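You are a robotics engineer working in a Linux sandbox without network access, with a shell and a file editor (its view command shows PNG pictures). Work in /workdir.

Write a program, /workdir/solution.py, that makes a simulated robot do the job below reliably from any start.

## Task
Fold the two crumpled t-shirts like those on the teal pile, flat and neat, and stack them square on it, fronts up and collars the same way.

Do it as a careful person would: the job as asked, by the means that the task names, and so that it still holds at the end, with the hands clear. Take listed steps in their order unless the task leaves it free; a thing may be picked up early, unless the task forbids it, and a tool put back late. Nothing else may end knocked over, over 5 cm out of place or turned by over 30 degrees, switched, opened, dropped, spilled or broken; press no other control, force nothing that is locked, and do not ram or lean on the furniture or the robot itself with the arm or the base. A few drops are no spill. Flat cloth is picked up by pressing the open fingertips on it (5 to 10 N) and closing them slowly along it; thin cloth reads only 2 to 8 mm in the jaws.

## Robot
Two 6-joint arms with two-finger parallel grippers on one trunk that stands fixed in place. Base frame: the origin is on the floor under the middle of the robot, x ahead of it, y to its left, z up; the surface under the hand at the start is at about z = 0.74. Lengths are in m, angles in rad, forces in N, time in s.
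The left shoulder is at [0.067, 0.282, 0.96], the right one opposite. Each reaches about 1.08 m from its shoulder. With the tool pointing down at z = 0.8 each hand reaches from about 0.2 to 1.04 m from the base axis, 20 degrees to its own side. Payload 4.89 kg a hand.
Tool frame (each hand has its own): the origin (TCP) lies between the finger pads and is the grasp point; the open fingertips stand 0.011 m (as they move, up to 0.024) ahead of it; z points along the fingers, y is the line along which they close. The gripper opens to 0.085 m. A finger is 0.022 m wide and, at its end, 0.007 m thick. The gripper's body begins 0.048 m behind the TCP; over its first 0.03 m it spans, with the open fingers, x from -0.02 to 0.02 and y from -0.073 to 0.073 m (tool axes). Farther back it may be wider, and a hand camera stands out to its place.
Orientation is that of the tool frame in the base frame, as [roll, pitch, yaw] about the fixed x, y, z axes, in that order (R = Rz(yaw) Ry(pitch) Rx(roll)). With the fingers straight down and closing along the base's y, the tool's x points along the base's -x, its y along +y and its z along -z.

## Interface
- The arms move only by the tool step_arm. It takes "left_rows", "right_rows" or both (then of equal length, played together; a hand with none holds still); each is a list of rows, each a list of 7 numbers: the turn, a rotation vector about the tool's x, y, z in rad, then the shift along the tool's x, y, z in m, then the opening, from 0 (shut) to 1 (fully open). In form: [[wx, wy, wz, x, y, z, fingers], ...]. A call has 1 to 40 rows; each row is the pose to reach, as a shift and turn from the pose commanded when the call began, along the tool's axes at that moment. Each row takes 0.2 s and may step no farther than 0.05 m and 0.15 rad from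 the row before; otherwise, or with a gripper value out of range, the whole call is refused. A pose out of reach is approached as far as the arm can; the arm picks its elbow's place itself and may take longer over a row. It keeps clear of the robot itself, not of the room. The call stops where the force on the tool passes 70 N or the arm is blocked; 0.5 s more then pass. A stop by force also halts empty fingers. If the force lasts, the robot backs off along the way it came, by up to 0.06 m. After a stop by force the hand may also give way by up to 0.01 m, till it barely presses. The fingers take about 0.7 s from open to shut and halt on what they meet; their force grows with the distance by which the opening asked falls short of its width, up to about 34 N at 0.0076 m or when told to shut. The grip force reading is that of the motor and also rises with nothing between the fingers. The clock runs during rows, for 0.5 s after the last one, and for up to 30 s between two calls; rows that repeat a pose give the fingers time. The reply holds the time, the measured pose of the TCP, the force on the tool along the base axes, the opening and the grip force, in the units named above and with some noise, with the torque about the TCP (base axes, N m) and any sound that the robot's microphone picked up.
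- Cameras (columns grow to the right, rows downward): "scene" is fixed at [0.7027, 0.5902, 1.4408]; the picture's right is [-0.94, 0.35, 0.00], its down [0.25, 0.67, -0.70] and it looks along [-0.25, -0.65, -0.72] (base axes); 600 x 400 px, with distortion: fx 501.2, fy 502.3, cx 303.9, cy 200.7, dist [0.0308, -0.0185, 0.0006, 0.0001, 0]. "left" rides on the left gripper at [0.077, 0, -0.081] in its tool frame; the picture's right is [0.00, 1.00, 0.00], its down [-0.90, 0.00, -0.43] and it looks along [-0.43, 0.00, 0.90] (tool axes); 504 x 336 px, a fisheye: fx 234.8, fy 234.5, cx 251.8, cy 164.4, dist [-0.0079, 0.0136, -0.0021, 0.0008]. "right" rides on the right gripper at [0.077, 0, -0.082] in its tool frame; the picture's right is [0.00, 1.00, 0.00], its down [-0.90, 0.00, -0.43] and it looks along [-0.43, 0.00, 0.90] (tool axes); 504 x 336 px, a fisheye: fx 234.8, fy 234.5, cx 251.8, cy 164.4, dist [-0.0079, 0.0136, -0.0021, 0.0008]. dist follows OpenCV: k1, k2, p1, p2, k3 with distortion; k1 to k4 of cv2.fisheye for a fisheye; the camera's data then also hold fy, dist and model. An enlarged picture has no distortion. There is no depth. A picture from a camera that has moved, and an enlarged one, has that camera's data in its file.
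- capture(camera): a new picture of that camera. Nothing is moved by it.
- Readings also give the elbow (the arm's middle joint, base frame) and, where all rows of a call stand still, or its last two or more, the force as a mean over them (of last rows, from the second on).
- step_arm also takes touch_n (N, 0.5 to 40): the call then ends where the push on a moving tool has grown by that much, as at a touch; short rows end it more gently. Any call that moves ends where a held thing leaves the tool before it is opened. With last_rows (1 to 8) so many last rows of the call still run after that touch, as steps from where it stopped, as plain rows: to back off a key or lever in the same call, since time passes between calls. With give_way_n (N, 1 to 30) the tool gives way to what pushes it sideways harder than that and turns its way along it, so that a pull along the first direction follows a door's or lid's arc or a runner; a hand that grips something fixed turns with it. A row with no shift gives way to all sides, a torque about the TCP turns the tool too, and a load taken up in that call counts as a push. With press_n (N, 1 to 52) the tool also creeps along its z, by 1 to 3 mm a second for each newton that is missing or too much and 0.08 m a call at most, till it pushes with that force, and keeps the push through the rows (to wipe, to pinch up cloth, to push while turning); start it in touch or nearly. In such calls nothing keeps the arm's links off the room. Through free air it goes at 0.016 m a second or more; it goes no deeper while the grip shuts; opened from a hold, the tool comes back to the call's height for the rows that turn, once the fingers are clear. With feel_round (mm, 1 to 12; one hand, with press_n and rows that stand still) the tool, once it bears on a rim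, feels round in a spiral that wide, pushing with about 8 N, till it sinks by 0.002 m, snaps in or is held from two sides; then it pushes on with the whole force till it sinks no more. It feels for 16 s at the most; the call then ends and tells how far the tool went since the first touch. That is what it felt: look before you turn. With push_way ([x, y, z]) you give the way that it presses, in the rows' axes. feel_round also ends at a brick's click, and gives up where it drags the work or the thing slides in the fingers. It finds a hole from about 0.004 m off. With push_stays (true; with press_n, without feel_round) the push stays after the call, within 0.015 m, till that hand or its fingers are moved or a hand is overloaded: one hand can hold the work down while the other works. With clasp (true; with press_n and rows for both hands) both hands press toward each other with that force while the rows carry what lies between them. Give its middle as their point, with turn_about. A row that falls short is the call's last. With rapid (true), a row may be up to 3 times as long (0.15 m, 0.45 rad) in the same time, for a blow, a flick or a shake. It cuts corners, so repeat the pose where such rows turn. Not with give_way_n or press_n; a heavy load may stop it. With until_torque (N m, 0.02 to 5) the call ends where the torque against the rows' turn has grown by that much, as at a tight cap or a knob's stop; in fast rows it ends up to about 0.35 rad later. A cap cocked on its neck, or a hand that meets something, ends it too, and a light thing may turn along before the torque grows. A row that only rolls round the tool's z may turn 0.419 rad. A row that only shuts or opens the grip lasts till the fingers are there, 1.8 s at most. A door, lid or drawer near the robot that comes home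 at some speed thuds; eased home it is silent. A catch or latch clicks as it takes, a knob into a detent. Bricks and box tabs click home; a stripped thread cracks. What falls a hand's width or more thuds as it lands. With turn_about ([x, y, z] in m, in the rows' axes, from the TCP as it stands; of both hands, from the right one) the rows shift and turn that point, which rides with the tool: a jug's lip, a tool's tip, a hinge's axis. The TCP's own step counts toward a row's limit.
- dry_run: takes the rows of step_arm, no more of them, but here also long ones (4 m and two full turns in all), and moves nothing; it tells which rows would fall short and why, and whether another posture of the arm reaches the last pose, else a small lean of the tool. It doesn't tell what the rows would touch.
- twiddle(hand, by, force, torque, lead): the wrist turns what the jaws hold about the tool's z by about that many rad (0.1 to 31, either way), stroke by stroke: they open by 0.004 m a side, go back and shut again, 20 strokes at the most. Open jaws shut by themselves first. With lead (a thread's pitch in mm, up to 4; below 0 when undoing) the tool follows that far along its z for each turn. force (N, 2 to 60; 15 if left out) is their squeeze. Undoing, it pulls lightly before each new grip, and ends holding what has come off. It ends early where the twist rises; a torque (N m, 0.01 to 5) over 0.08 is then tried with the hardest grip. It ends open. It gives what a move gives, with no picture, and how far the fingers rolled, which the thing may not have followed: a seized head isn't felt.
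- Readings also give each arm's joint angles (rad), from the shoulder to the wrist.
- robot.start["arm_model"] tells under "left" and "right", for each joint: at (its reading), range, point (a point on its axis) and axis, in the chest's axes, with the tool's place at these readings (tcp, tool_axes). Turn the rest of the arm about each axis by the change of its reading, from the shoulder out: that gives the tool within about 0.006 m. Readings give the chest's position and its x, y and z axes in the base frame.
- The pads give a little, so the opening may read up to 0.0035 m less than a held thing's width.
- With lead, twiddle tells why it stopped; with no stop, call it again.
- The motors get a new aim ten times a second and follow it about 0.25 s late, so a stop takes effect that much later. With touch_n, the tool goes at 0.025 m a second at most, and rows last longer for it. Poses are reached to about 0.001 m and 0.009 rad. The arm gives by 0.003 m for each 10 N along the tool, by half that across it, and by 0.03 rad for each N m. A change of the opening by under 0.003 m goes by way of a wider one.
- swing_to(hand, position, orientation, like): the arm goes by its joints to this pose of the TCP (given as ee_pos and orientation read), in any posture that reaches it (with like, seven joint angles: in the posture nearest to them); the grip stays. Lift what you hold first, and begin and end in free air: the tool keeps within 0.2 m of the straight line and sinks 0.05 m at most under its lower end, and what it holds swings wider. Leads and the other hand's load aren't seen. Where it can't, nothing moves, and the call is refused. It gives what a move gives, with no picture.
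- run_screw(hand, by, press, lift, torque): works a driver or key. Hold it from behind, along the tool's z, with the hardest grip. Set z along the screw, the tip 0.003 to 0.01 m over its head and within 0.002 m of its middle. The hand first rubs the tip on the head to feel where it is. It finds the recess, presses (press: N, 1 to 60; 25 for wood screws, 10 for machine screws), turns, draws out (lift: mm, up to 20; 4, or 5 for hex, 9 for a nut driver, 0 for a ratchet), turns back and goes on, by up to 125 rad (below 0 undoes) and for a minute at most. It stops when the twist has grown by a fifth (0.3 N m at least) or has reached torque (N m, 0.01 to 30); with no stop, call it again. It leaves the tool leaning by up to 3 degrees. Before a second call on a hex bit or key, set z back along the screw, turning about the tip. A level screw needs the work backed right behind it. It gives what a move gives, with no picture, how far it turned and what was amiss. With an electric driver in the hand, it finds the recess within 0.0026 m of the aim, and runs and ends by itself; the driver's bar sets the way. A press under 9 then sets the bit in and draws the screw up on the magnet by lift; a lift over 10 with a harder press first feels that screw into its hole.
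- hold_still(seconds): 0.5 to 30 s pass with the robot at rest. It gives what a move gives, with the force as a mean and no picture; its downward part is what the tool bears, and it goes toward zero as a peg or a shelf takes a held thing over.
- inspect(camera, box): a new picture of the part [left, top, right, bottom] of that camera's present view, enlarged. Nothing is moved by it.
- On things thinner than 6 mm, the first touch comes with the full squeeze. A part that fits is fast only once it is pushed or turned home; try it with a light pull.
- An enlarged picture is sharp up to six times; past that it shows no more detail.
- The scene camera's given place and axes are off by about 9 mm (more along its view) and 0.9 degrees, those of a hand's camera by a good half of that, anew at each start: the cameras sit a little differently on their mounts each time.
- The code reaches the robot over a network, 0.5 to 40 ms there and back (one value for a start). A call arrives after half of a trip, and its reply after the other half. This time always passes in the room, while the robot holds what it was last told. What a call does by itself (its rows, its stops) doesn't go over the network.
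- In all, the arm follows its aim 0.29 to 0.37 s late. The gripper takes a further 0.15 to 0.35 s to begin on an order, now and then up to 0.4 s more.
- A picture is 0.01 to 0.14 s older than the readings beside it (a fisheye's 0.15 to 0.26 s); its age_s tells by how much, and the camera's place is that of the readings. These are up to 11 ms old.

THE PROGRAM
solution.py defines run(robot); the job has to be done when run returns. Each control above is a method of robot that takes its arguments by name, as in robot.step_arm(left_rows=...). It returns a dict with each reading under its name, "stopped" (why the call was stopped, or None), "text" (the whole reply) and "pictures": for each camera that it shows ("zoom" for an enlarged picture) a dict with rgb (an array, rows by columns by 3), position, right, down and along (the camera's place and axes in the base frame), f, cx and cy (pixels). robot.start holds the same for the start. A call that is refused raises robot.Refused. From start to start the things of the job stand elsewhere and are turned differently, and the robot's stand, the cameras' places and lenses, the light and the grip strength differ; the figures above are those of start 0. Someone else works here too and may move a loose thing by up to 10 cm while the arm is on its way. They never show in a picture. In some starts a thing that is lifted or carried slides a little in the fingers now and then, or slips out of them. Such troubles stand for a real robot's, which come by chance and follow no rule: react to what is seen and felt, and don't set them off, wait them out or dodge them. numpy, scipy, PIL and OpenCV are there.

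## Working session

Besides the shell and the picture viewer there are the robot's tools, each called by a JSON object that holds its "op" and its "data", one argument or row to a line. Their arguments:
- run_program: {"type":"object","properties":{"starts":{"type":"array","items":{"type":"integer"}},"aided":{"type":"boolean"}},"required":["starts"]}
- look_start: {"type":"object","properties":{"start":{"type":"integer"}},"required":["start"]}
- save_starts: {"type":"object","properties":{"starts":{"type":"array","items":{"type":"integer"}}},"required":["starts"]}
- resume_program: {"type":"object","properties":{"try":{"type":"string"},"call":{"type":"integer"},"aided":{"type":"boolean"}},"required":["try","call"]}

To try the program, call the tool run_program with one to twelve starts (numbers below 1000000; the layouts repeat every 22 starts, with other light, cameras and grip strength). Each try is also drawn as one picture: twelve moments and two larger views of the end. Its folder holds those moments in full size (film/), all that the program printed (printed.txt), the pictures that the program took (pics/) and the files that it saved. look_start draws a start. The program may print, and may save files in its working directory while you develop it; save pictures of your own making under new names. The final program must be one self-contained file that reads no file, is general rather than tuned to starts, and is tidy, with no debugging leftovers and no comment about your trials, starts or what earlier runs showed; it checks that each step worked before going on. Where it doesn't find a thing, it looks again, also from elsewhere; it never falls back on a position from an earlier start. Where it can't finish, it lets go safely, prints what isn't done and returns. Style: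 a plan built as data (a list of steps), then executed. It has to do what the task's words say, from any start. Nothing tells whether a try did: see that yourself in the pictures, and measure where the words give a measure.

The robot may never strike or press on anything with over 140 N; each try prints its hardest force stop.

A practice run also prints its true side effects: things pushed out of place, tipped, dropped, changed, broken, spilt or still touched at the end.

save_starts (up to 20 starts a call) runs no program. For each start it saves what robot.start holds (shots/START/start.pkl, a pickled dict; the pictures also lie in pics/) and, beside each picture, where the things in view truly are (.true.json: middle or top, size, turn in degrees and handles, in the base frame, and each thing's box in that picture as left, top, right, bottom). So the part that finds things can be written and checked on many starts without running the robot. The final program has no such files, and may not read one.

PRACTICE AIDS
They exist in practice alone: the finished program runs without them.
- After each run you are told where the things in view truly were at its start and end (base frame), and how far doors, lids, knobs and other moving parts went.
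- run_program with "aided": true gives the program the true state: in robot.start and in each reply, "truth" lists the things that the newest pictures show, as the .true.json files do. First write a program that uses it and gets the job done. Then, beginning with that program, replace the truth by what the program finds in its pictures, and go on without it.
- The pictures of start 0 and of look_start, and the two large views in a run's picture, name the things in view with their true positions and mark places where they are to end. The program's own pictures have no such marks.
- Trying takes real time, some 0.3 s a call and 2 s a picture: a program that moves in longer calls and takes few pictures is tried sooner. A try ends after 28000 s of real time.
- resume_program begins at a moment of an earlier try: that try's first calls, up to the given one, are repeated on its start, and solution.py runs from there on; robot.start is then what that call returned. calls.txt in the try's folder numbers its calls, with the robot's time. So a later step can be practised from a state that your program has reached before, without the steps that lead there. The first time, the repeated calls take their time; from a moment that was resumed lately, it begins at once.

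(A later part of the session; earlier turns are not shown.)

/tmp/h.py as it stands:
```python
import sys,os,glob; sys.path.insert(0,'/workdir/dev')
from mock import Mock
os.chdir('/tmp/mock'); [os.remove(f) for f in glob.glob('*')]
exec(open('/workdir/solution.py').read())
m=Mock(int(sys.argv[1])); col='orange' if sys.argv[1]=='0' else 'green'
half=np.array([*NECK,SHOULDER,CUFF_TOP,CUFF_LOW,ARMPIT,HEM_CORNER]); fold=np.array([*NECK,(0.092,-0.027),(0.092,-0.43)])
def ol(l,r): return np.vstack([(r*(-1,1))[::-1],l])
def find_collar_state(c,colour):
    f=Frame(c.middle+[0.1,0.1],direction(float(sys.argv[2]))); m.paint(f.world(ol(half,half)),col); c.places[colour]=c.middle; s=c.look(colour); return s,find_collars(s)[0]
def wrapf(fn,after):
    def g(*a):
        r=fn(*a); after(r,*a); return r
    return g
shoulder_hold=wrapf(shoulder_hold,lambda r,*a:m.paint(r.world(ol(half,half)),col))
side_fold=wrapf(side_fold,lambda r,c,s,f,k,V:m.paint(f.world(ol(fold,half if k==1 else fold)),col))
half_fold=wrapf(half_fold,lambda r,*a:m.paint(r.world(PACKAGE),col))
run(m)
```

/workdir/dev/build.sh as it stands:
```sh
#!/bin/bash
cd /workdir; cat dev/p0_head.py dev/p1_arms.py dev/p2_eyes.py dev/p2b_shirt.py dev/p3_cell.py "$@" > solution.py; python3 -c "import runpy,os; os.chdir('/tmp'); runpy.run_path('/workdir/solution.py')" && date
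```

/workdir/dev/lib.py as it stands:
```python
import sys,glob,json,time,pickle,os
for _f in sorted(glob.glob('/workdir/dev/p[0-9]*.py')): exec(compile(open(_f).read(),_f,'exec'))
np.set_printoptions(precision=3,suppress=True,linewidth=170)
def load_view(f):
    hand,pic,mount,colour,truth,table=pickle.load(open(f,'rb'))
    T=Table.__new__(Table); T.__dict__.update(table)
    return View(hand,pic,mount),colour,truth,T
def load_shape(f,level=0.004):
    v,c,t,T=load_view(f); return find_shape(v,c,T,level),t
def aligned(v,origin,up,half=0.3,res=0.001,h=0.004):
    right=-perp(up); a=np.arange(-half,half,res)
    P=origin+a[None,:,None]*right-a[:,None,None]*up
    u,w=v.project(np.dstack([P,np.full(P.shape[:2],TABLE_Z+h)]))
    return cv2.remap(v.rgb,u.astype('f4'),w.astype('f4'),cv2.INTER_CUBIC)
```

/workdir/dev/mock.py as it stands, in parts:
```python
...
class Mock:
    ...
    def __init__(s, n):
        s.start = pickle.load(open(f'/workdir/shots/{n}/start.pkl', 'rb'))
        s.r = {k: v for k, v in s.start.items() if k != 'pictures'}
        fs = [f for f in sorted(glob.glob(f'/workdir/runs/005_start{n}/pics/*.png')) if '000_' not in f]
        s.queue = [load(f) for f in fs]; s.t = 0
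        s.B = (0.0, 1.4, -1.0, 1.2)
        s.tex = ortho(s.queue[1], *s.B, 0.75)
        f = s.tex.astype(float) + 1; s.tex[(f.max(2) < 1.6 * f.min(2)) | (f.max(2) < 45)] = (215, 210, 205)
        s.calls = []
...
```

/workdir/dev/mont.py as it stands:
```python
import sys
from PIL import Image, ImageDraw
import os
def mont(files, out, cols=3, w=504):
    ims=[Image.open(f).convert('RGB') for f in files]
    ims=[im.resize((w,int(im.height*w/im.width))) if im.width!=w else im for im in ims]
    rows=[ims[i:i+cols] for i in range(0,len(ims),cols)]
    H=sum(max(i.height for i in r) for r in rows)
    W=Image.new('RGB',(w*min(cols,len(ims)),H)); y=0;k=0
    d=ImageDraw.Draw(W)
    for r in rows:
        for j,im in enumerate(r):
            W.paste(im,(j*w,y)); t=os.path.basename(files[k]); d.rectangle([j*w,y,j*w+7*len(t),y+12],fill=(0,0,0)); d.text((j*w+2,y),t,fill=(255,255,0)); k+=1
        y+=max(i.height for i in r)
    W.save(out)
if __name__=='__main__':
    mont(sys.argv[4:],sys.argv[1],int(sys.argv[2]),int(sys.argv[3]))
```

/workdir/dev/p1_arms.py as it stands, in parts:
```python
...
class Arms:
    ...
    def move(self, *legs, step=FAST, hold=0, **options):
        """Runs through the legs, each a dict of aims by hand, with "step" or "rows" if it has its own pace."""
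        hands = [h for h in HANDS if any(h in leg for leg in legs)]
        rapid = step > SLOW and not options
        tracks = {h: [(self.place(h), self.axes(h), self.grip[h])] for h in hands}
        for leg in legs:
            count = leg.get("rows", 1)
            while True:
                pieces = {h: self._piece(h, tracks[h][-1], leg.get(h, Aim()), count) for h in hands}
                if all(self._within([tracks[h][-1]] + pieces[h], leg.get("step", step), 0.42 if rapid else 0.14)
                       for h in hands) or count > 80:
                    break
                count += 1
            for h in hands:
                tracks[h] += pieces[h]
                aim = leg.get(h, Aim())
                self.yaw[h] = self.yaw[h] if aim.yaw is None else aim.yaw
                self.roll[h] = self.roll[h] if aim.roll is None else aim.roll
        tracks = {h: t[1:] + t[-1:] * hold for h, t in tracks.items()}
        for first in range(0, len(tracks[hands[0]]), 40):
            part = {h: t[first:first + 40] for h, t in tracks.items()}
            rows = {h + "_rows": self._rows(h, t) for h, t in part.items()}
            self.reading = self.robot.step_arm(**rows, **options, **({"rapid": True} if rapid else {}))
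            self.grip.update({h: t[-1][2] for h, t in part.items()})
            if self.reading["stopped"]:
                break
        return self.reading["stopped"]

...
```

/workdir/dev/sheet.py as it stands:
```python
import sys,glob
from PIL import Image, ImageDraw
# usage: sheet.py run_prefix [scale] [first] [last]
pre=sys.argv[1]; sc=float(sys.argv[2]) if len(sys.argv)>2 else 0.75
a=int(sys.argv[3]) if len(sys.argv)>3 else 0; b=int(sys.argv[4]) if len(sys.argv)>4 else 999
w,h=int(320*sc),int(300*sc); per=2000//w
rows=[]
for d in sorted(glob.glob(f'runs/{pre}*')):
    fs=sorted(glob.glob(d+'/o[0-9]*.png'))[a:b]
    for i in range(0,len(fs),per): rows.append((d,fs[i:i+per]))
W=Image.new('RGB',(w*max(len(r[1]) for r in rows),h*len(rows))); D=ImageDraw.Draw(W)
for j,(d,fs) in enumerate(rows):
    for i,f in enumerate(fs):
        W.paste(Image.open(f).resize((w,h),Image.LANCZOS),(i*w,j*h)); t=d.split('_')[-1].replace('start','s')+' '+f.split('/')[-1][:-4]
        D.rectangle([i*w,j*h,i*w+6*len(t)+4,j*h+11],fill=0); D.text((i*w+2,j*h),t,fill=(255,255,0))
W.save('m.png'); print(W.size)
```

```bash
cd /workdir; sed -i 's/        rapid = step > SLOW and not options/        rapid = max(leg.get("step", step) for leg in legs) > SLOW/' dev/p1_arms.py; dev/build.sh dev/dbg.py dev/e5.py; python3 /tmp/h.py 18 170 2>&1 | tail -5; cut -c1-200 /tmp/mock/log.txt | tail -4; python3 /tmp/h.py 3 80 2>&1 | tail -5
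```

```text
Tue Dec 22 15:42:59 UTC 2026
[c74 81s/12] carried  |l [0.45, 0.513, 0.36] F[0.0, 0.1, 0.8] o0.085 |r [0.58, -0.34, 0.263] F[-0.3, 1.0, 0.2] o0.004
[c77 83s/12] carried  |l [0.45, 0.513, 0.36] F[0.0, 0.1, 0.8] o0.085 |r [0.751, -0.335, 0.058] F[-0.3, 1.0, 0.2] o0.004
[c77 83s/12] laid  |l [0.45, 0.513, 0.36] F[0.0, 0.1, 0.8] o0.085 |r [0.751, -0.335, 0.058] F[-0.3, 1.0, 0.2] o0.004
[c83 89s/12] look o09 green [0.836 0.102] area 0.0282 len 0.215 True  None None
```

{"op": "run_program", "data": {
  "starts": [0,1,2,3,13,18],
  "aided": true
}}

```text
start 0: the program ran to its end; ended at 165 s after 105 calls; force stops 0; side effects: none; picture: runs/007_start0/film.png
truly, at the start (base frame, m): orange t-shirt middle [0.715, 0.226, 0.774], its own corners (two of the hem, then the upper outer ends) [[0.632, 0.208, 0.742], [0.702, 0.229, 0.741], [0.765, 0.129, 0.741], [0.65, 0.287, 0.741]], the middle of its top edge [0.794, 0.212, 0.745], 19% lying open; green t-shirt middle [0.68, -0.065, 0.779], its own corners (two of the hem, then the upper outer ends) [[0.685, -0.111, 0.741], [0.655, -0.068, 0.742], [0.67, 0.021, 0.749], [0.743, -0.103, 0.741]], the middle of its top edge [0.659, -0.042, 0.813], 17% lying open; folded class t-shirt middle [0.48, -0.34, 0.771], turned -89.0 degrees; folded class t-shirt middle [0.49, -0.336, 0.75], turned -91.0 degrees
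truly, at the end (base frame, m): orange t-shirt middle [0.479, -0.326, 0.803], its own corners (two of the hem, then the upper outer ends) [[0.584, -0.301, 0.813], [0.556, -0.374, 0.783], [0.475, -0.322, 0.812], [0.446, -0.276, 0.783]], the middle of its top edge [0.592, -0.335, 0.815], 23% lying open; green t-shirt middle [0.843, -0.446, 0.774], its own corners (two of the hem, then the upper outer ends) [[0.854, -0.401, 0.741], [0.869, -0.403, 0.742], [0.826, -0.431, 0.757], [0.922, -0.497, 0.749]], the middle of its top edge [0.774, -0.412, 0.773], 17% lying open; folded class t-shirt middle [0.48, -0.34, 0.771], turned -89.0 degrees; folded class t-shirt middle [0.49, -0.336, 0.75], turned -91.0 degrees

start 1: the program ran to its end; ended at 284 s after 155 calls; force stops 0; side effects: none; picture: runs/007_start1/film.png
truly, at the start (base frame, m): orange t-shirt middle [0.619, 0.195, 0.774], its own corners (two of the hem, then the upper outer ends) [[0.538, 0.22, 0.742], [0.609, 0.203, 0.741], [0.615, 0.085, 0.741], [0.592, 0.279, 0.741]], the middle of its top edge [0.681, 0.144, 0.745], 18% lying open; green t-shirt middle [0.647, -0.168, 0.778], its own corners (two of the hem, then the upper outer ends) [[0.635, -0.214, 0.741], [0.622, -0.162, 0.742], [0.667, -0.085, 0.749], [0.693, -0.226, 0.741]], the middle of its top edge [0.635, -0.139, 0.813], 17% lying open; folded class t-shirt middle [0.48, -0.44, 0.771], turned -89.0 degrees; folded class t-shirt middle [0.49, -0.436, 0.75], turned -91.0 degrees
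truly, at the end (base frame, m): orange t-shirt middle [0.448, -0.434, 0.799], its own corners (two of the hem, then the upper outer ends) [[0.572, -0.444, 0.786], [0.509, -0.458, 0.783], [0.538, -0.479, 0.793], [0.385, -0.449, 0.796]], the middle of its top edge [0.49, -0.341, 0.772], 25% lying open; green t-shirt middle [0.85, -0.551, 0.769], its own corners (two of the hem, then the upper outer ends) [[0.85, -0.49, 0.741], [0.873, -0.471, 0.748], [0.832, -0.565, 0.756], [0.939, -0.609, 0.746]], the middle of its top edge [0.79, -0.496, 0.765], 19% lying open; folded class t-shirt middle [0.48, -0.44, 0.771], turned -89.0 degrees; folded class t-shirt middle [0.49, -0.436, 0.75], turned -91.0 degrees

start 2: the program crashed; ended at 233 s after 123 calls; force stops 0; side effects: tee orange is still touched; picture: runs/007_start2/film.png
truly, at the start (base frame, m): orange t-shirt middle [0.689, 0.056, 0.774], its own corners (two of the hem, then the upper outer ends) [[0.612, 0.022, 0.742], [0.677, 0.056, 0.741], [0.758, -0.029, 0.741], [0.614, 0.103, 0.741]], the middle of its top edge [0.77, 0.058, 0.745], 18% lying open; green t-shirt middle [0.742, -0.196, 0.778], its own corners (two of the hem, then the upper outer ends) [[0.739, -0.242, 0.741], [0.717, -0.194, 0.742], [0.746, -0.11, 0.749], [0.798, -0.244, 0.741]], the middle of its top edge [0.725, -0.17, 0.813], 17% lying open; folded class t-shirt middle [0.53, -0.49, 0.771], turned -89.0 degrees; folded class t-shirt middle [0.54, -0.486, 0.75], turned -91.0 degrees
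truly, at the end (base frame, m): orange t-shirt middle [0.695, 0.011, 0.747], its own corners (two of the hem, then the upper outer ends) [[0.45, -0.106, 0.745], [0.559, 0.188, 0.751], [0.819, 0.214, 0.768], [0.77, -0.237, 0.745]], the middle of its top edge [0.755, -0.012, 0.742], 72% lying open
Traceback (most recent call last):
  File "solution.py", line 858, in run
    side_fold(c, s, f, 1, V)
    ~~~~~~~~~^^^^^^^^^^^^^^^
  File "solution.py", line 805, in side_fold
    c.fold({own: far, OTHER[own]: near}, f.world((k * (FOLD_AT - 0.002), 0)), -out, {h: 0 for h in HANDS}, 0.012, V["rise"])
    ~~~~~~^^^^^^^^^^^^^^^^^^^^^^^^^^^^^^^^^^^^^^^^^^^^^^^^^^^^^^^^^^^^^^^^^^^^^^^^^^^^^^^^^^^^^^^^^^^^^^^^^^^^^^^^^^^^^^^^^^
  File "solution.py", line 689, in fold
    self.pinch(pinches, wishes)
    ~~~~~~~~~~^^^^^^^^^^^^^^^^^
  File "solution.py", line 610, in pinch
    self.check_held(pinches)
    ~~~~~~~~~~~~~~~^^^^^^^^^
  File "solution.py", line 615, in check_held
    raise Setback(f"no cloth in the {' and '.join(empty)} hand")
<run_path>.Setback: no cloth in the left hand

start 3: the program crashed; ended at 111 s after 64 calls; force stops 0; side effects: tee green is still touched; picture: runs/007_start3/film.png
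truly, at the start (base frame, m): orange t-shirt middle [0.516, 0.194, 0.774], its own corners (two of the hem, then the upper outer ends) [[0.437, 0.164, 0.742], [0.504, 0.195, 0.741], [0.58, 0.105, 0.741], [0.444, 0.245, 0.741]], the middle of its top edge [0.597, 0.191, 0.745], 18% lying open; green t-shirt middle [0.59, -0.167, 0.778], its own corners (two of the hem, then the upper outer ends) [[0.583, -0.213, 0.741], [0.565, -0.162, 0.742], [0.603, -0.081, 0.749], [0.641, -0.22, 0.741]], the middle of its top edge [0.576, -0.139, 0.813], 16% lying open; folded class t-shirt middle [0.38, -0.44, 0.771], turned -89.0 degrees; folded class t-shirt middle [0.39, -0.436, 0.75], turned -91.0 degrees
truly, at the end (base frame, m): orange t-shirt middle [0.487, 0.633, 0.767], its own corners (two of the hem, then the upper outer ends) [[0.501, 0.626, 0.741], [0.478, 0.635, 0.749], [0.57, 0.605, 0.741], [0.437, 0.592, 0.741]], the middle of its top edge [0.462, 0.673, 0.742], 20% lying open; green t-shirt middle [0.49, 0.015, 0.745], its own corners (two of the hem, then the upper outer ends) [[0.272, -0.118, 0.753], [0.269, 0.132, 0.755], [0.558, 0.221, 0.745], [0.545, -0.075, 0.758]], the middle of its top edge [0.684, 0.017, 0.744], 80% lying open
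Traceback (most recent call last):
  File "solution.py", line 858, in run
    side_fold(c, s, f, 1, V)
    ~~~~~~~~~^^^^^^^^^^^^^^^
  File "solution.py", line 805, in side_fold
    c.fold({own: far, OTHER[own]: near}, f.world((k * (FOLD_AT - 0.002), 0)), -out, {h: 0 for h in HANDS}, 0.012, V["rise"])
    ~~~~~~^^^^^^^^^^^^^^^^^^^^^^^^^^^^^^^^^^^^^^^^^^^^^^^^^^^^^^^^^^^^^^^^^^^^^^^^^^^^^^^^^^^^^^^^^^^^^^^^^^^^^^^^^^^^^^^^^^
  File "solution.py", line 689, in fold
    self.pinch(pinches, wishes)
    ~~~~~~~~~~^^^^^^^^^^^^^^^^^
  File "solution.py", line 610, in pinch
    self.check_held(pinches)
    ~~~~~~~~~~~~~~~^^^^^^^^^
  File "solution.py", line 615, in check_held
    raise Setback(f"no cloth in the {' and '.join(empty)} hand")
<run_path>.Setback: no cloth in the right hand

start 13: the program crashed; ended at 230 s after 123 calls; force stops 0; side effects: tee green is still touched; picture: runs/007_start13/film.png
truly, at the start (base frame, m): orange t-shirt middle [0.78, 0.391, 0.774], its own corners (two of the hem, then the upper outer ends) [[0.706, 0.349, 0.742], [0.767, 0.39, 0.741], [0.857, 0.313, 0.741], [0.7, 0.43, 0.741]], the middle of its top edge [0.86, 0.402, 0.745], 19% lying open; green t-shirt middle [0.805, 0.034, 0.779], its own corners (two of the hem, then the upper outer ends) [[0.817, -0.011, 0.741], [0.78, 0.028, 0.742], [0.782, 0.117, 0.749], [0.873, 0.005, 0.741]], the middle of its top edge [0.78, 0.053, 0.813], 17% lying open; folded class t-shirt middle [0.58, -0.24, 0.771], turned -89.0 degrees; folded class t-shirt middle [0.59, -0.236, 0.75], turned -91.0 degrees
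truly, at the end (base frame, m): green t-shirt middle [0.579, 0.185, 0.748], its own corners (two of the hem, then the upper outer ends) [[0.792, 0.28, 0.754], [0.751, 0.044, 0.752], [0.54, 0.019, 0.751], [0.493, 0.382, 0.741]], the middle of its top edge [0.527, 0.202, 0.76], 62% lying open
Traceback (most recent call last):
  File "solution.py", line 858, in run
    side_fold(c, s, f, 1, V)
    ~~~~~~~~~^^^^^^^^^^^^^^^
  File "solution.py", line 805, in side_fold
    c.fold({own: far, OTHER[own]: near}, f.world((k * (FOLD_AT - 0.002), 0)), -out, {h: 0 for h in HANDS}, 0.012, V["rise"])
    ~~~~~~^^^^^^^^^^^^^^^^^^^^^^^^^^^^^^^^^^^^^^^^^^^^^^^^^^^^^^^^^^^^^^^^^^^^^^^^^^^^^^^^^^^^^^^^^^^^^^^^^^^^^^^^^^^^^^^^^^
  File "solution.py", line 694, in fold
    self.carry(*[{h: Aim(over(ends[h] + r * (1 - np.cos(np.pi * s)) * way,
    ~~~~~~~~~~^^^^^^^^^^^^^^^^^^^^^^^^^^^^^^^^^^^^^^^^^^^^^^^^^^^^^^^^^^^^
  File "solution.py", line 619, in carry
    self.arms.move(*legs, **options)
    ~~~~~~~~~~~~~~^^^^^^^^^^^^^^^^^^
  File "solution.py", line 128, in move
    rapid = max(leg.get("step", step) for leg in legs) > SLOW
            ~~~^^^^^^^^^^^^^^^^^^^^^^^^^^^^^^^^^^^^^^^
ValueError: max() iterable argument is empty

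start 18: the program crashed; ended at 42 s after 26 calls; force stops 0; side effects: none; picture: runs/007_start18/film.png
truly, at the start (base frame, m): orange t-shirt middle [0.862, 0.294, 0.774], its own corners (two of the hem, then the upper outer ends) [[0.779, 0.311, 0.742], [0.852, 0.301, 0.741], [0.869, 0.185, 0.741], [0.828, 0.376, 0.741]], the middle of its top edge [0.93, 0.249, 0.745], 18% lying open; green t-shirt middle [0.897, -0.099, 0.778], its own corners (two of the hem, then the upper outer ends) [[0.893, -0.145, 0.741], [0.871, -0.096, 0.742], [0.904, -0.013, 0.749], [0.951, -0.148, 0.741]], the middle of its top edge [0.88, -0.072, 0.813], 17% lying open; folded class t-shirt middle [0.68, -0.34, 0.771], turned -89.0 degrees; folded class t-shirt middle [0.69, -0.336, 0.75], turned -91.0 degrees
truly, at the end (base frame, m): orange t-shirt middle [0.785, 0.73, 0.767], its own corners (two of the hem, then the upper outer ends) [[0.715, 0.686, 0.742], [0.775, 0.702, 0.741], [0.864, 0.659, 0.741], [0.71, 0.765, 0.741]], the middle of its top edge [0.823, 0.763, 0.741], 21% lying open; green t-shirt middle [0.907, -0.102, 0.767], its own corners (two of the hem, then the upper outer ends) [[0.898, -0.152, 0.742], [0.883, -0.101, 0.742], [0.904, -0.001, 0.751], [0.96, -0.152, 0.741]], the middle of its top edge [0.887, -0.076, 0.787], 18% lying open; folded class t-shirt middle [0.68, -0.34, 0.771], turned -89.0 degrees; folded class t-shirt middle [0.69, -0.336, 0.75], turned -91.0 degrees
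Traceback (most recent call last):
  File "solution.py", line 855, in run
    s, f = find_collar_state(c, colour)
           ~~~~~~~~~~~~~~~~~^^^^^^^^^^^
  File "solution.py", line 764, in find_collar_state
    c.lay_line(hand, colour); last, short = "line", 0
    ~~~~~~~~~~^^^^^^^^^^^^^^
  File "solution.py", line 643, in lay_line
    self.carry({hand: Aim(over((here[:2] + start) / 2, 0.38))},
    ~~~~~~~~~~^^^^^^^^^^^^^^^^^^^^^^^^^^^^^^^^^^^^^^^^^^^^^^^^^
  File "solution.py", line 621, in carry
    self.check_held([h for h in HANDS if any(h in leg for leg in legs)])
    ~~~~~~~~~~~~~~~^^^^^^^^^^^^^^^^^^^^^^^^^^^^^^^^^^^^^^^^^^^^^^^^^^^^^
  File "solution.py", line 615, in check_held
    raise Setback(f"no cloth in the {' and '.join(empty)} hand")
<run_path>.Setback: no cloth in the left hand
```

```bash
cd /workdir; python3 dev/sheet.py 007 0.62 2 99; cut -c1-230 runs/007_start0/log.txt | tail -44
```

```text
(1980, 1116)
[c38 73s/649] pinched  |l [0.557, 0.318, 0.003] F[0.3, -0.1, 7.0] o0.0052 |r [0.481, -0.103, 0.002] F[0.2, 0.2, 6.9] o0.0037
[c41 75s/684] carried  |l [0.566, 0.296, 0.412] F[0.5, 0.9, -0.7] o0.0052 |r [0.567, -0.111, 0.414] F[-0.4, 0.1, -0.3] o0.0037
[c42 77s/714] carried stopped in row 2 (left hand): the force on the tool changed by as much |l [0.566, 0.338, 0.414] F[0.6, -1.9, -1.2] o0.0052 |r [0.565, -0.156, 0.414] F[0.2, 3.8, 0.0] o0.0037
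[c42 77s/714] width 0.49 stopped in row 2 (left hand): the force on the tool changed by as much |l [0.566, 0.338, 0.414] F[0.6, -1.9, -1.2] o0.0052 |r [0.565, -0.156, 0.414] F[0.2, 3.8, 0.0] o0.0037
[c43 81s/756] carried  |l [0.361, 0.341, 0.014] F[0.4, -3.6, -1.2] o0.0052 |r [0.365, -0.156, 0.014] F[-0.8, 4.0, -0.2] o0.0037
[c43 81s/756] laid  |l [0.361, 0.341, 0.014] F[0.4, -3.6, -1.2] o0.0052 |r [0.365, -0.156, 0.014] F[-0.8, 4.0, -0.2] o0.0037
[c48 86s/790] look o05 orange [0.445 0.098] area 0.0849 len 0.519 True open 0.59 top 0.766 [[0.521, 0.126, 0.75], [0.378, 0.37, 0.744], [0.611, 0.212, 0.744], [0.342, -0.146, 0.753]] [0.526, -0.032, 0.742]
[c48 86s/790] collars [np.float64(0.0036), np.float64(0.0065), np.float64(0.0103)]  |l [0.619, 0.089, 0.441] F[0.4, 0.0, 0.5] o0.0851 |r [0.449, -0.328, 0.364] F[0.5, 0.3, 0.2] o0.0419
[c48 86s/791] shoulders print 0.0 far True [1. 0.]  |l [0.619, 0.089, 0.441] F[0.4, 0.0, 0.5] o0.0851 |r [0.449, -0.328, 0.364] F[0.5, 0.3, 0.2] o0.0419
[c49 89s/799] over {'left': (array([0.573, 0.08 ]), -133), 'right': (array([ 0.417, -0.088]), 47)}  |l [0.578, 0.081, 0.003] F[0.6, 0.6, 0.9] o0.0321 |r [0.42, -0.09, 0.002] F[0.8, -0.8, 1.0] o0.0316
[c50 92s/832] pinched  |l [0.563, 0.091, 0.002] F[0.7, -2.4, 6.2] o0.0025 |r [0.405, -0.077, 0.002] F[-0.7, -0.3, 7.5] o0.0025
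[c53 94s/856] carried  |l [0.572, 0.193, 0.449] F[0.2, -0.6, 1.1] o0.0025 |r [0.568, -0.015, 0.445] F[1.0, 1.8, -0.3] o0.0025
[c54 96s/872] carried stopped in row 1 (left hand): the force on the tool changed by as much |l [0.572, 0.22, 0.453] F[-0.6, -3.0, -0.1] o0.0025 |r [0.569, -0.041, 0.449] F[0.0, 3.2, 0.0] o0.0025
[c54 96s/872] width 0.257 stopped in row 1 (left hand): the force on the tool changed by as much |l [0.572, 0.22, 0.453] F[-0.6, -3.0, -0.1] o0.0025 |r [0.569, -0.041, 0.449] F[0.0, 3.2, 0.0] o0.0025
[c55 100s/904] carried  |l [0.755, 0.221, 0.018] F[-0.3, -3.2, -0.2] o0.0025 |r [0.756, -0.039, 0.017] F[-0.6, 3.0, -0.9] o0.0025
[c55 100s/904] laid  |l [0.755, 0.221, 0.018] F[-0.3, -3.2, -0.2] o0.0025 |r [0.756, -0.039, 0.017] F[-0.6, 3.0, -0.9] o0.0025
[c60 104s/929] look o06 orange [0.592 0.092] area 0.1322 len 0.498 True open 0.9 top 0.771 [[0.38, -0.057, 0.742], [0.376, 0.244, 0.752], [0.727, 0.279, 0.748], [0.702, -0.074, 0.741]] [0.798, 0.075, 0.742]
[c60 104s/930] measure [0.806 0.077] -3.3 0.0059 hem [-0.417, -0.422, -0.424, -0.424, -0.433] sides [[0.161, 0.208, 0.154, 0.154, 0.154, 0.15], [-0.183, -0.192, -0.154, -0.153, -0.154, -0.154]] top [-0.029, -0.019, -0.001, -0.01, 
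[c61 107s/940] over {'left': (array([0.711, 0.281]), -3), 'right': (array([0.407, 0.245]), -3)}  |l [0.708, 0.284, 0.002] F[-0.4, -0.4, 0.2] o0.0383 |r [0.41, 0.245, 0.002] F[-0.1, 0.7, 0.0] o0.0314
[c62 110s/972] pinched  |l [0.711, 0.263, 0.002] F[0.3, 1.4, 7.0] o0.0023 |r [0.407, 0.23, 0.002] F[-0.8, 0.4, 6.9] o0.0017
[c65 112s/1005] carried  |l [0.701, 0.086, 0.007] F[0.3, -0.4, -0.8] o0.0023 |r [0.402, 0.151, 0.009] F[0.5, -1.3, -0.4] o0.0017
[c65 112s/1005] laid  |l [0.701, 0.086, 0.007] F[0.3, -0.4, -0.8] o0.0023 |r [0.402, 0.151, 0.009] F[0.5, -1.3, -0.4] o0.0017
[c70 117s/1035] look o07 orange [0.586 0.041] area 0.0979 len 0.452 True open 0.68 top 0.77 [[0.379, -0.067, 0.742], [0.373, 0.109, 0.757], [0.715, 0.045, 0.76], [0.699, -0.081, 0.741]] [0.796, 0.047, 0.742]
[c70 117s/1035] measure [0.803 0.045] -7.0 0.0097 hem [-0.409, -0.421, -0.425, -0.409, -0.3] sides [[0.096, 0.095, 0.091, 0.089, 0.081, 0.072], [-0.169, -0.174, -0.142, -0.144, -0.15, -0.158]] top [-0.035, -0.023, -0.009, -0.005, 
[c71 119s/1042] over {'right': (array([ 0.665, -0.102]), -7), 'left': (array([ 0.398, -0.056]), -7)}  |l [0.4, -0.056, 0.006] F[0.0, 0.7, -0.5] o0.0325 |r [0.667, -0.105, 0.009] F[0.4, 0.5, -0.8] o0.0378
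[c72 122s/1072] pinched  |l [0.4, -0.041, 0.002] F[0.1, -2.1, 7.3] o0.0037 |r [0.668, -0.084, 0.004] F[-0.9, -1.9, 7.5] o0.0051
[c75 125s/1100] carried  |l [0.41, 0.048, 0.008] F[0.7, -0.2, 1.7] o0.0037 |r [0.68, 0.024, 0.009] F[-0.1, 0.1, 0.8] o0.005
[c75 125s/1100] laid  |l [0.41, 0.048, 0.008] F[0.7, -0.2, 1.7] o0.0037 |r [0.68, 0.024, 0.009] F[-0.1, 0.1, 0.8] o0.005
[c80 129s/1128] look o08 orange [0.598 0.096] area 0.0710 len 0.447 True open 0.48 top 0.789 [[0.396, 0.086, 0.766], [0.376, 0.124, 0.757], [0.718, 0.074, 0.764], [0.697, 0.017, 0.762]] [0.799, 0.074, 0.742]
[c80 129s/1128] measure [0.808 0.075] -6.0 0.0124 hem [-0.3, -0.424, -0.434, -0.365, -0.3] sides [[0.094, 0.094, 0.09, 0.086, 0.075, 0.064], [-0.107, -0.094, -0.09, -0.086, -0.079, -0.077]] top [-0.1, -0.031, -0.004, -0.01, -0.006
[c81 132s/1140] over {'left': (array([0.781, 0.15 ]), -96), 'right': (array([0.767, 0.007]), 84)}  |l [0.776, 0.146, 0.009] F[-0.6, 0.3, 0.4] o0.0364 |r [0.766, 0.007, 0.009] F[0.0, -1.0, 0.2] o0.0366
[c82 135s/1178] pinched  |l [0.765, 0.152, 0.004] F[-0.2, -1.2, 6.7] o0.0051 |r [0.751, 0.009, 0.002] F[0.8, -0.8, 6.9] o0.0037
[c85 139s/1228] carried  |l [0.432, 0.187, 0.02] F[0.5, 0.1, 0.1] o0.0049 |r [0.416, 0.042, 0.02] F[0.1, 1.0, 0.6] o0.0037
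[c85 139s/1228] laid  |l [0.432, 0.187, 0.02] F[0.5, 0.1, 0.1] o0.0049 |r [0.416, 0.042, 0.02] F[0.1, 1.0, 0.6] o0.0037
[c90 144s/1257] look o09 teal [ 0.477 -0.339] area 0.0357 len 0.251 True  None None
[c90 144s/1257] draw o10 teal [ 0.477 -0.339] area 0.0357 len 0.251 True  None None
[c90 144s/1257] pile [ 0.592 -0.336] 1.1841253396132767 0.0037870690606632766  |l [0.447, 0.508, 0.362] F[-0.7, 0.3, -0.1] o0.0301 |r [0.529, -0.33, 0.303] F[-0.5, -0.7, -0.4] o0.0853
[c94 148s/1265] look o11 orange [0.48  0.106] area 0.0382 len 0.266 True open 0.3 top 0.788 [[0.396, 0.087, 0.759], [0.372, 0.128, 0.756], [0.508, 0.109, 0.745], [0.561, -0.002, 0.751]] [0.386, 0.116, 0.769]
[c95 150s/1275] over {'right': (array([0.39 , 0.102]), -81)}  |l [0.444, 0.506, 0.362] F[0.2, -0.4, -1.0] o0.0852 |r [0.397, 0.105, 0.006] F[0.0, -0.1, 0.5] o0.047
[c96 153s/1306] pinched  |l [0.444, 0.506, 0.362] F[-0.3, 0.1, 0.6] o0.0852 |r [0.413, 0.106, 0.006] F[-1.3, -0.6, 6.7] o0.0051
[c98 158s/1369] carried  |l [0.444, 0.506, 0.362] F[-0.4, 0.0, 0.3] o0.0852 |r [0.379, -0.341, 0.256] F[0.9, 0.1, -0.8] o0.0034
[c101 160s/1400] carried  |l [0.444, 0.506, 0.362] F[0.9, 0.1, 0.0] o0.0852 |r [0.552, -0.332, 0.06] F[-0.3, -0.6, 1.6] o0.0034
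[c101 160s/1400] laid  |l [0.444, 0.506, 0.362] F[0.9, 0.1, 0.0] o0.0852 |r [0.552, -0.332, 0.06] F[-0.3, -0.6, 1.6] o0.0034
[c105 165s/1433] look o12 orange [ 0.491 -0.333] area 0.0330 len 0.242 True open 0.23 top 0.844 [[0.584, -0.301, 0.813], [0.556, -0.374, 0.783], [0.475, -0.322, 0.812], [0.446, -0.276, 0.783]] [0.592, -0.335, 0.815]
```

View /workdir/m.png

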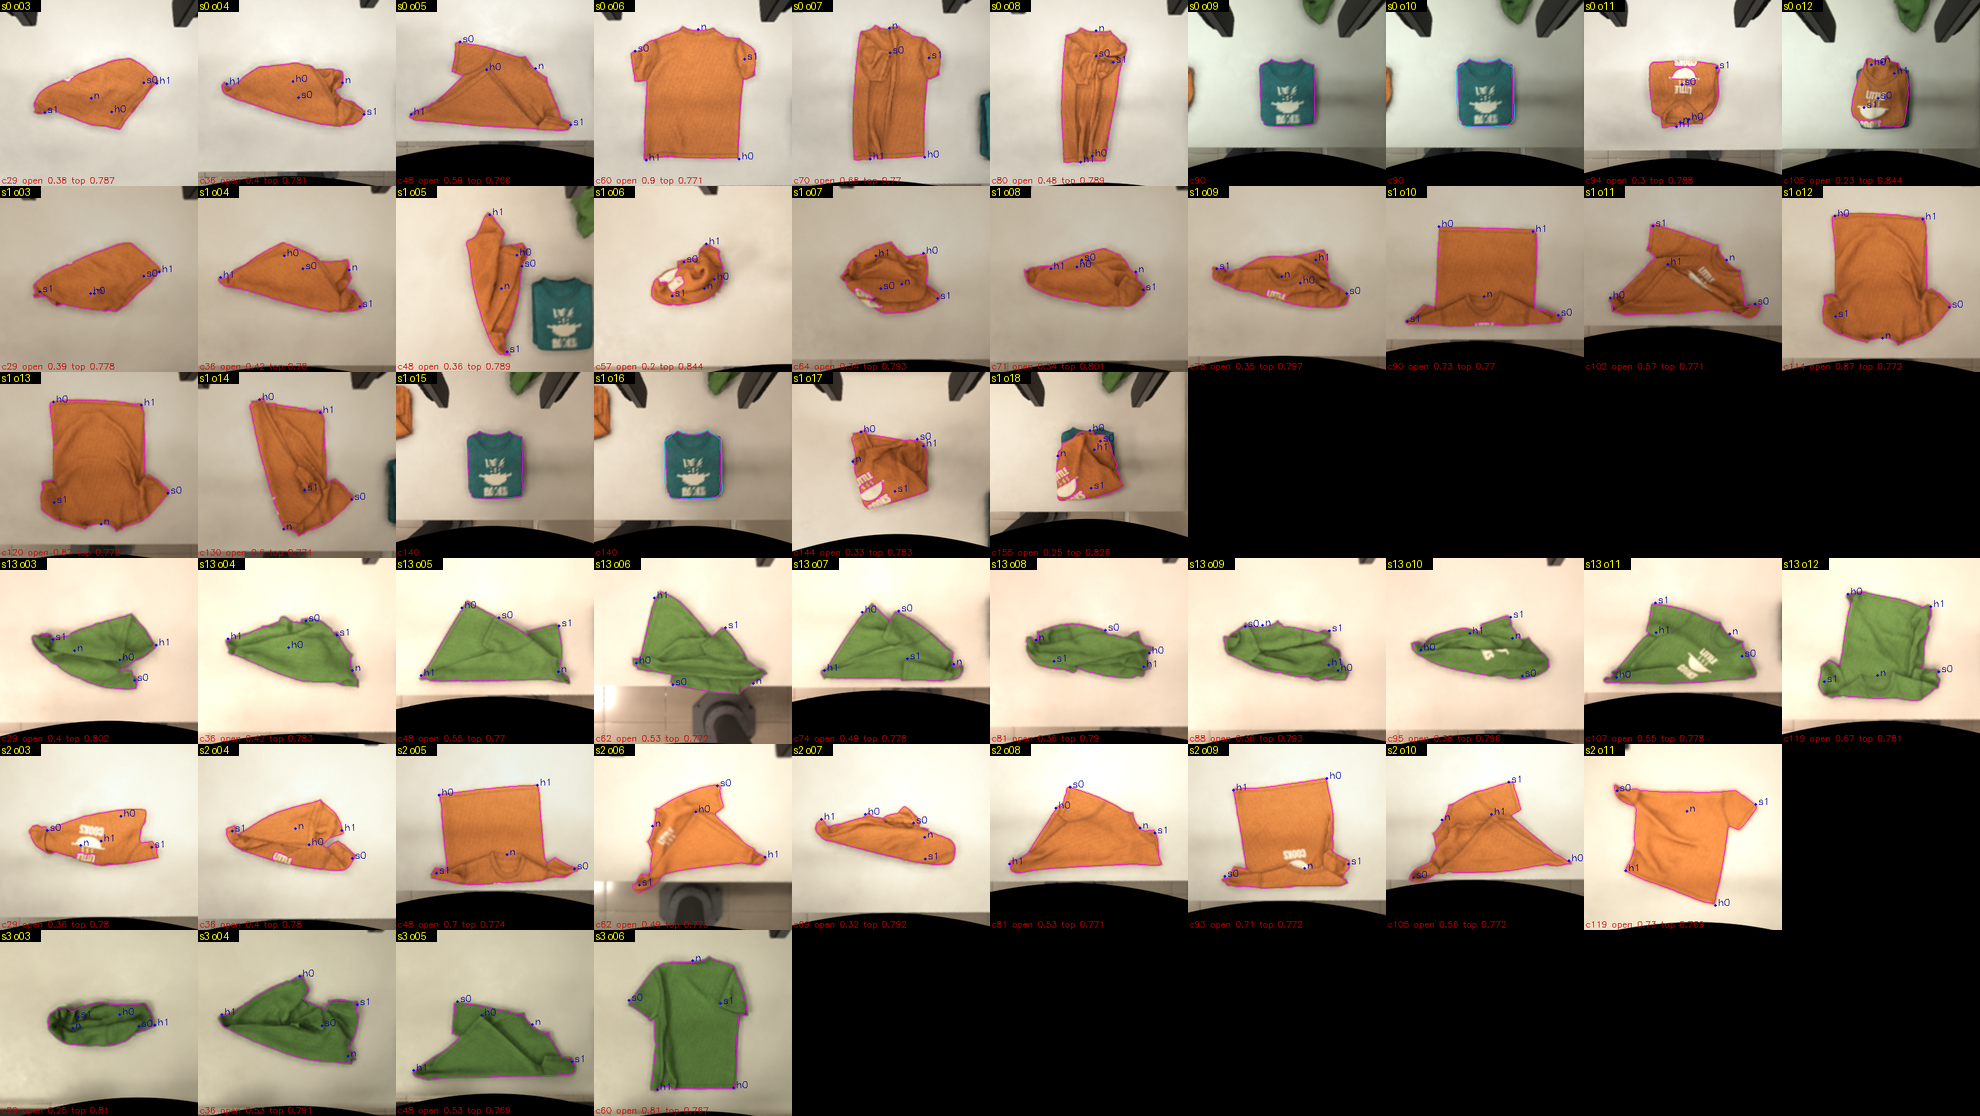

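```bash
cd /workdir; cat > dev/big.py <<'E'
import sys; exec(open('/workdir/dev/lib.py').read())
# big.py cols half file...
cols,half=int(sys.argv[1]),float(sys.argv[2]); ims=[]
for f in sys.argv[3:]:
    s,t=load_shape('/workdir/runs/'+f+'.pkl'); im=aligned(s.view,s.centre,X,half,half/220,0.008)[:440,:440].copy()
    im=np.clip(im*(200/np.percentile(im,70)),0,255).astype('u1'); cv2.putText(im,f,(3,14),0,0.5,(0,0,200),1); ims.append(im)
ims+=[ims[0]*0]*(-len(ims)%cols)
cv2.imwrite('/workdir/m.png',np.vstack([np.hstack(ims[i:i+cols]) for i in range(0,len(ims),cols)])[:,:,::-1])
E
python3 dev/big.py 4 0.28 007_start0/v06 007_start0/v07 007_start0/v08 007_start0/v11 007_start0/v12 007_start1/v12 007_start3/v06 007_start13/v12; python3 dev/mont.py m_hand.png 6 300 runs/007_start0/k*.png
```

```text
(no output)
```

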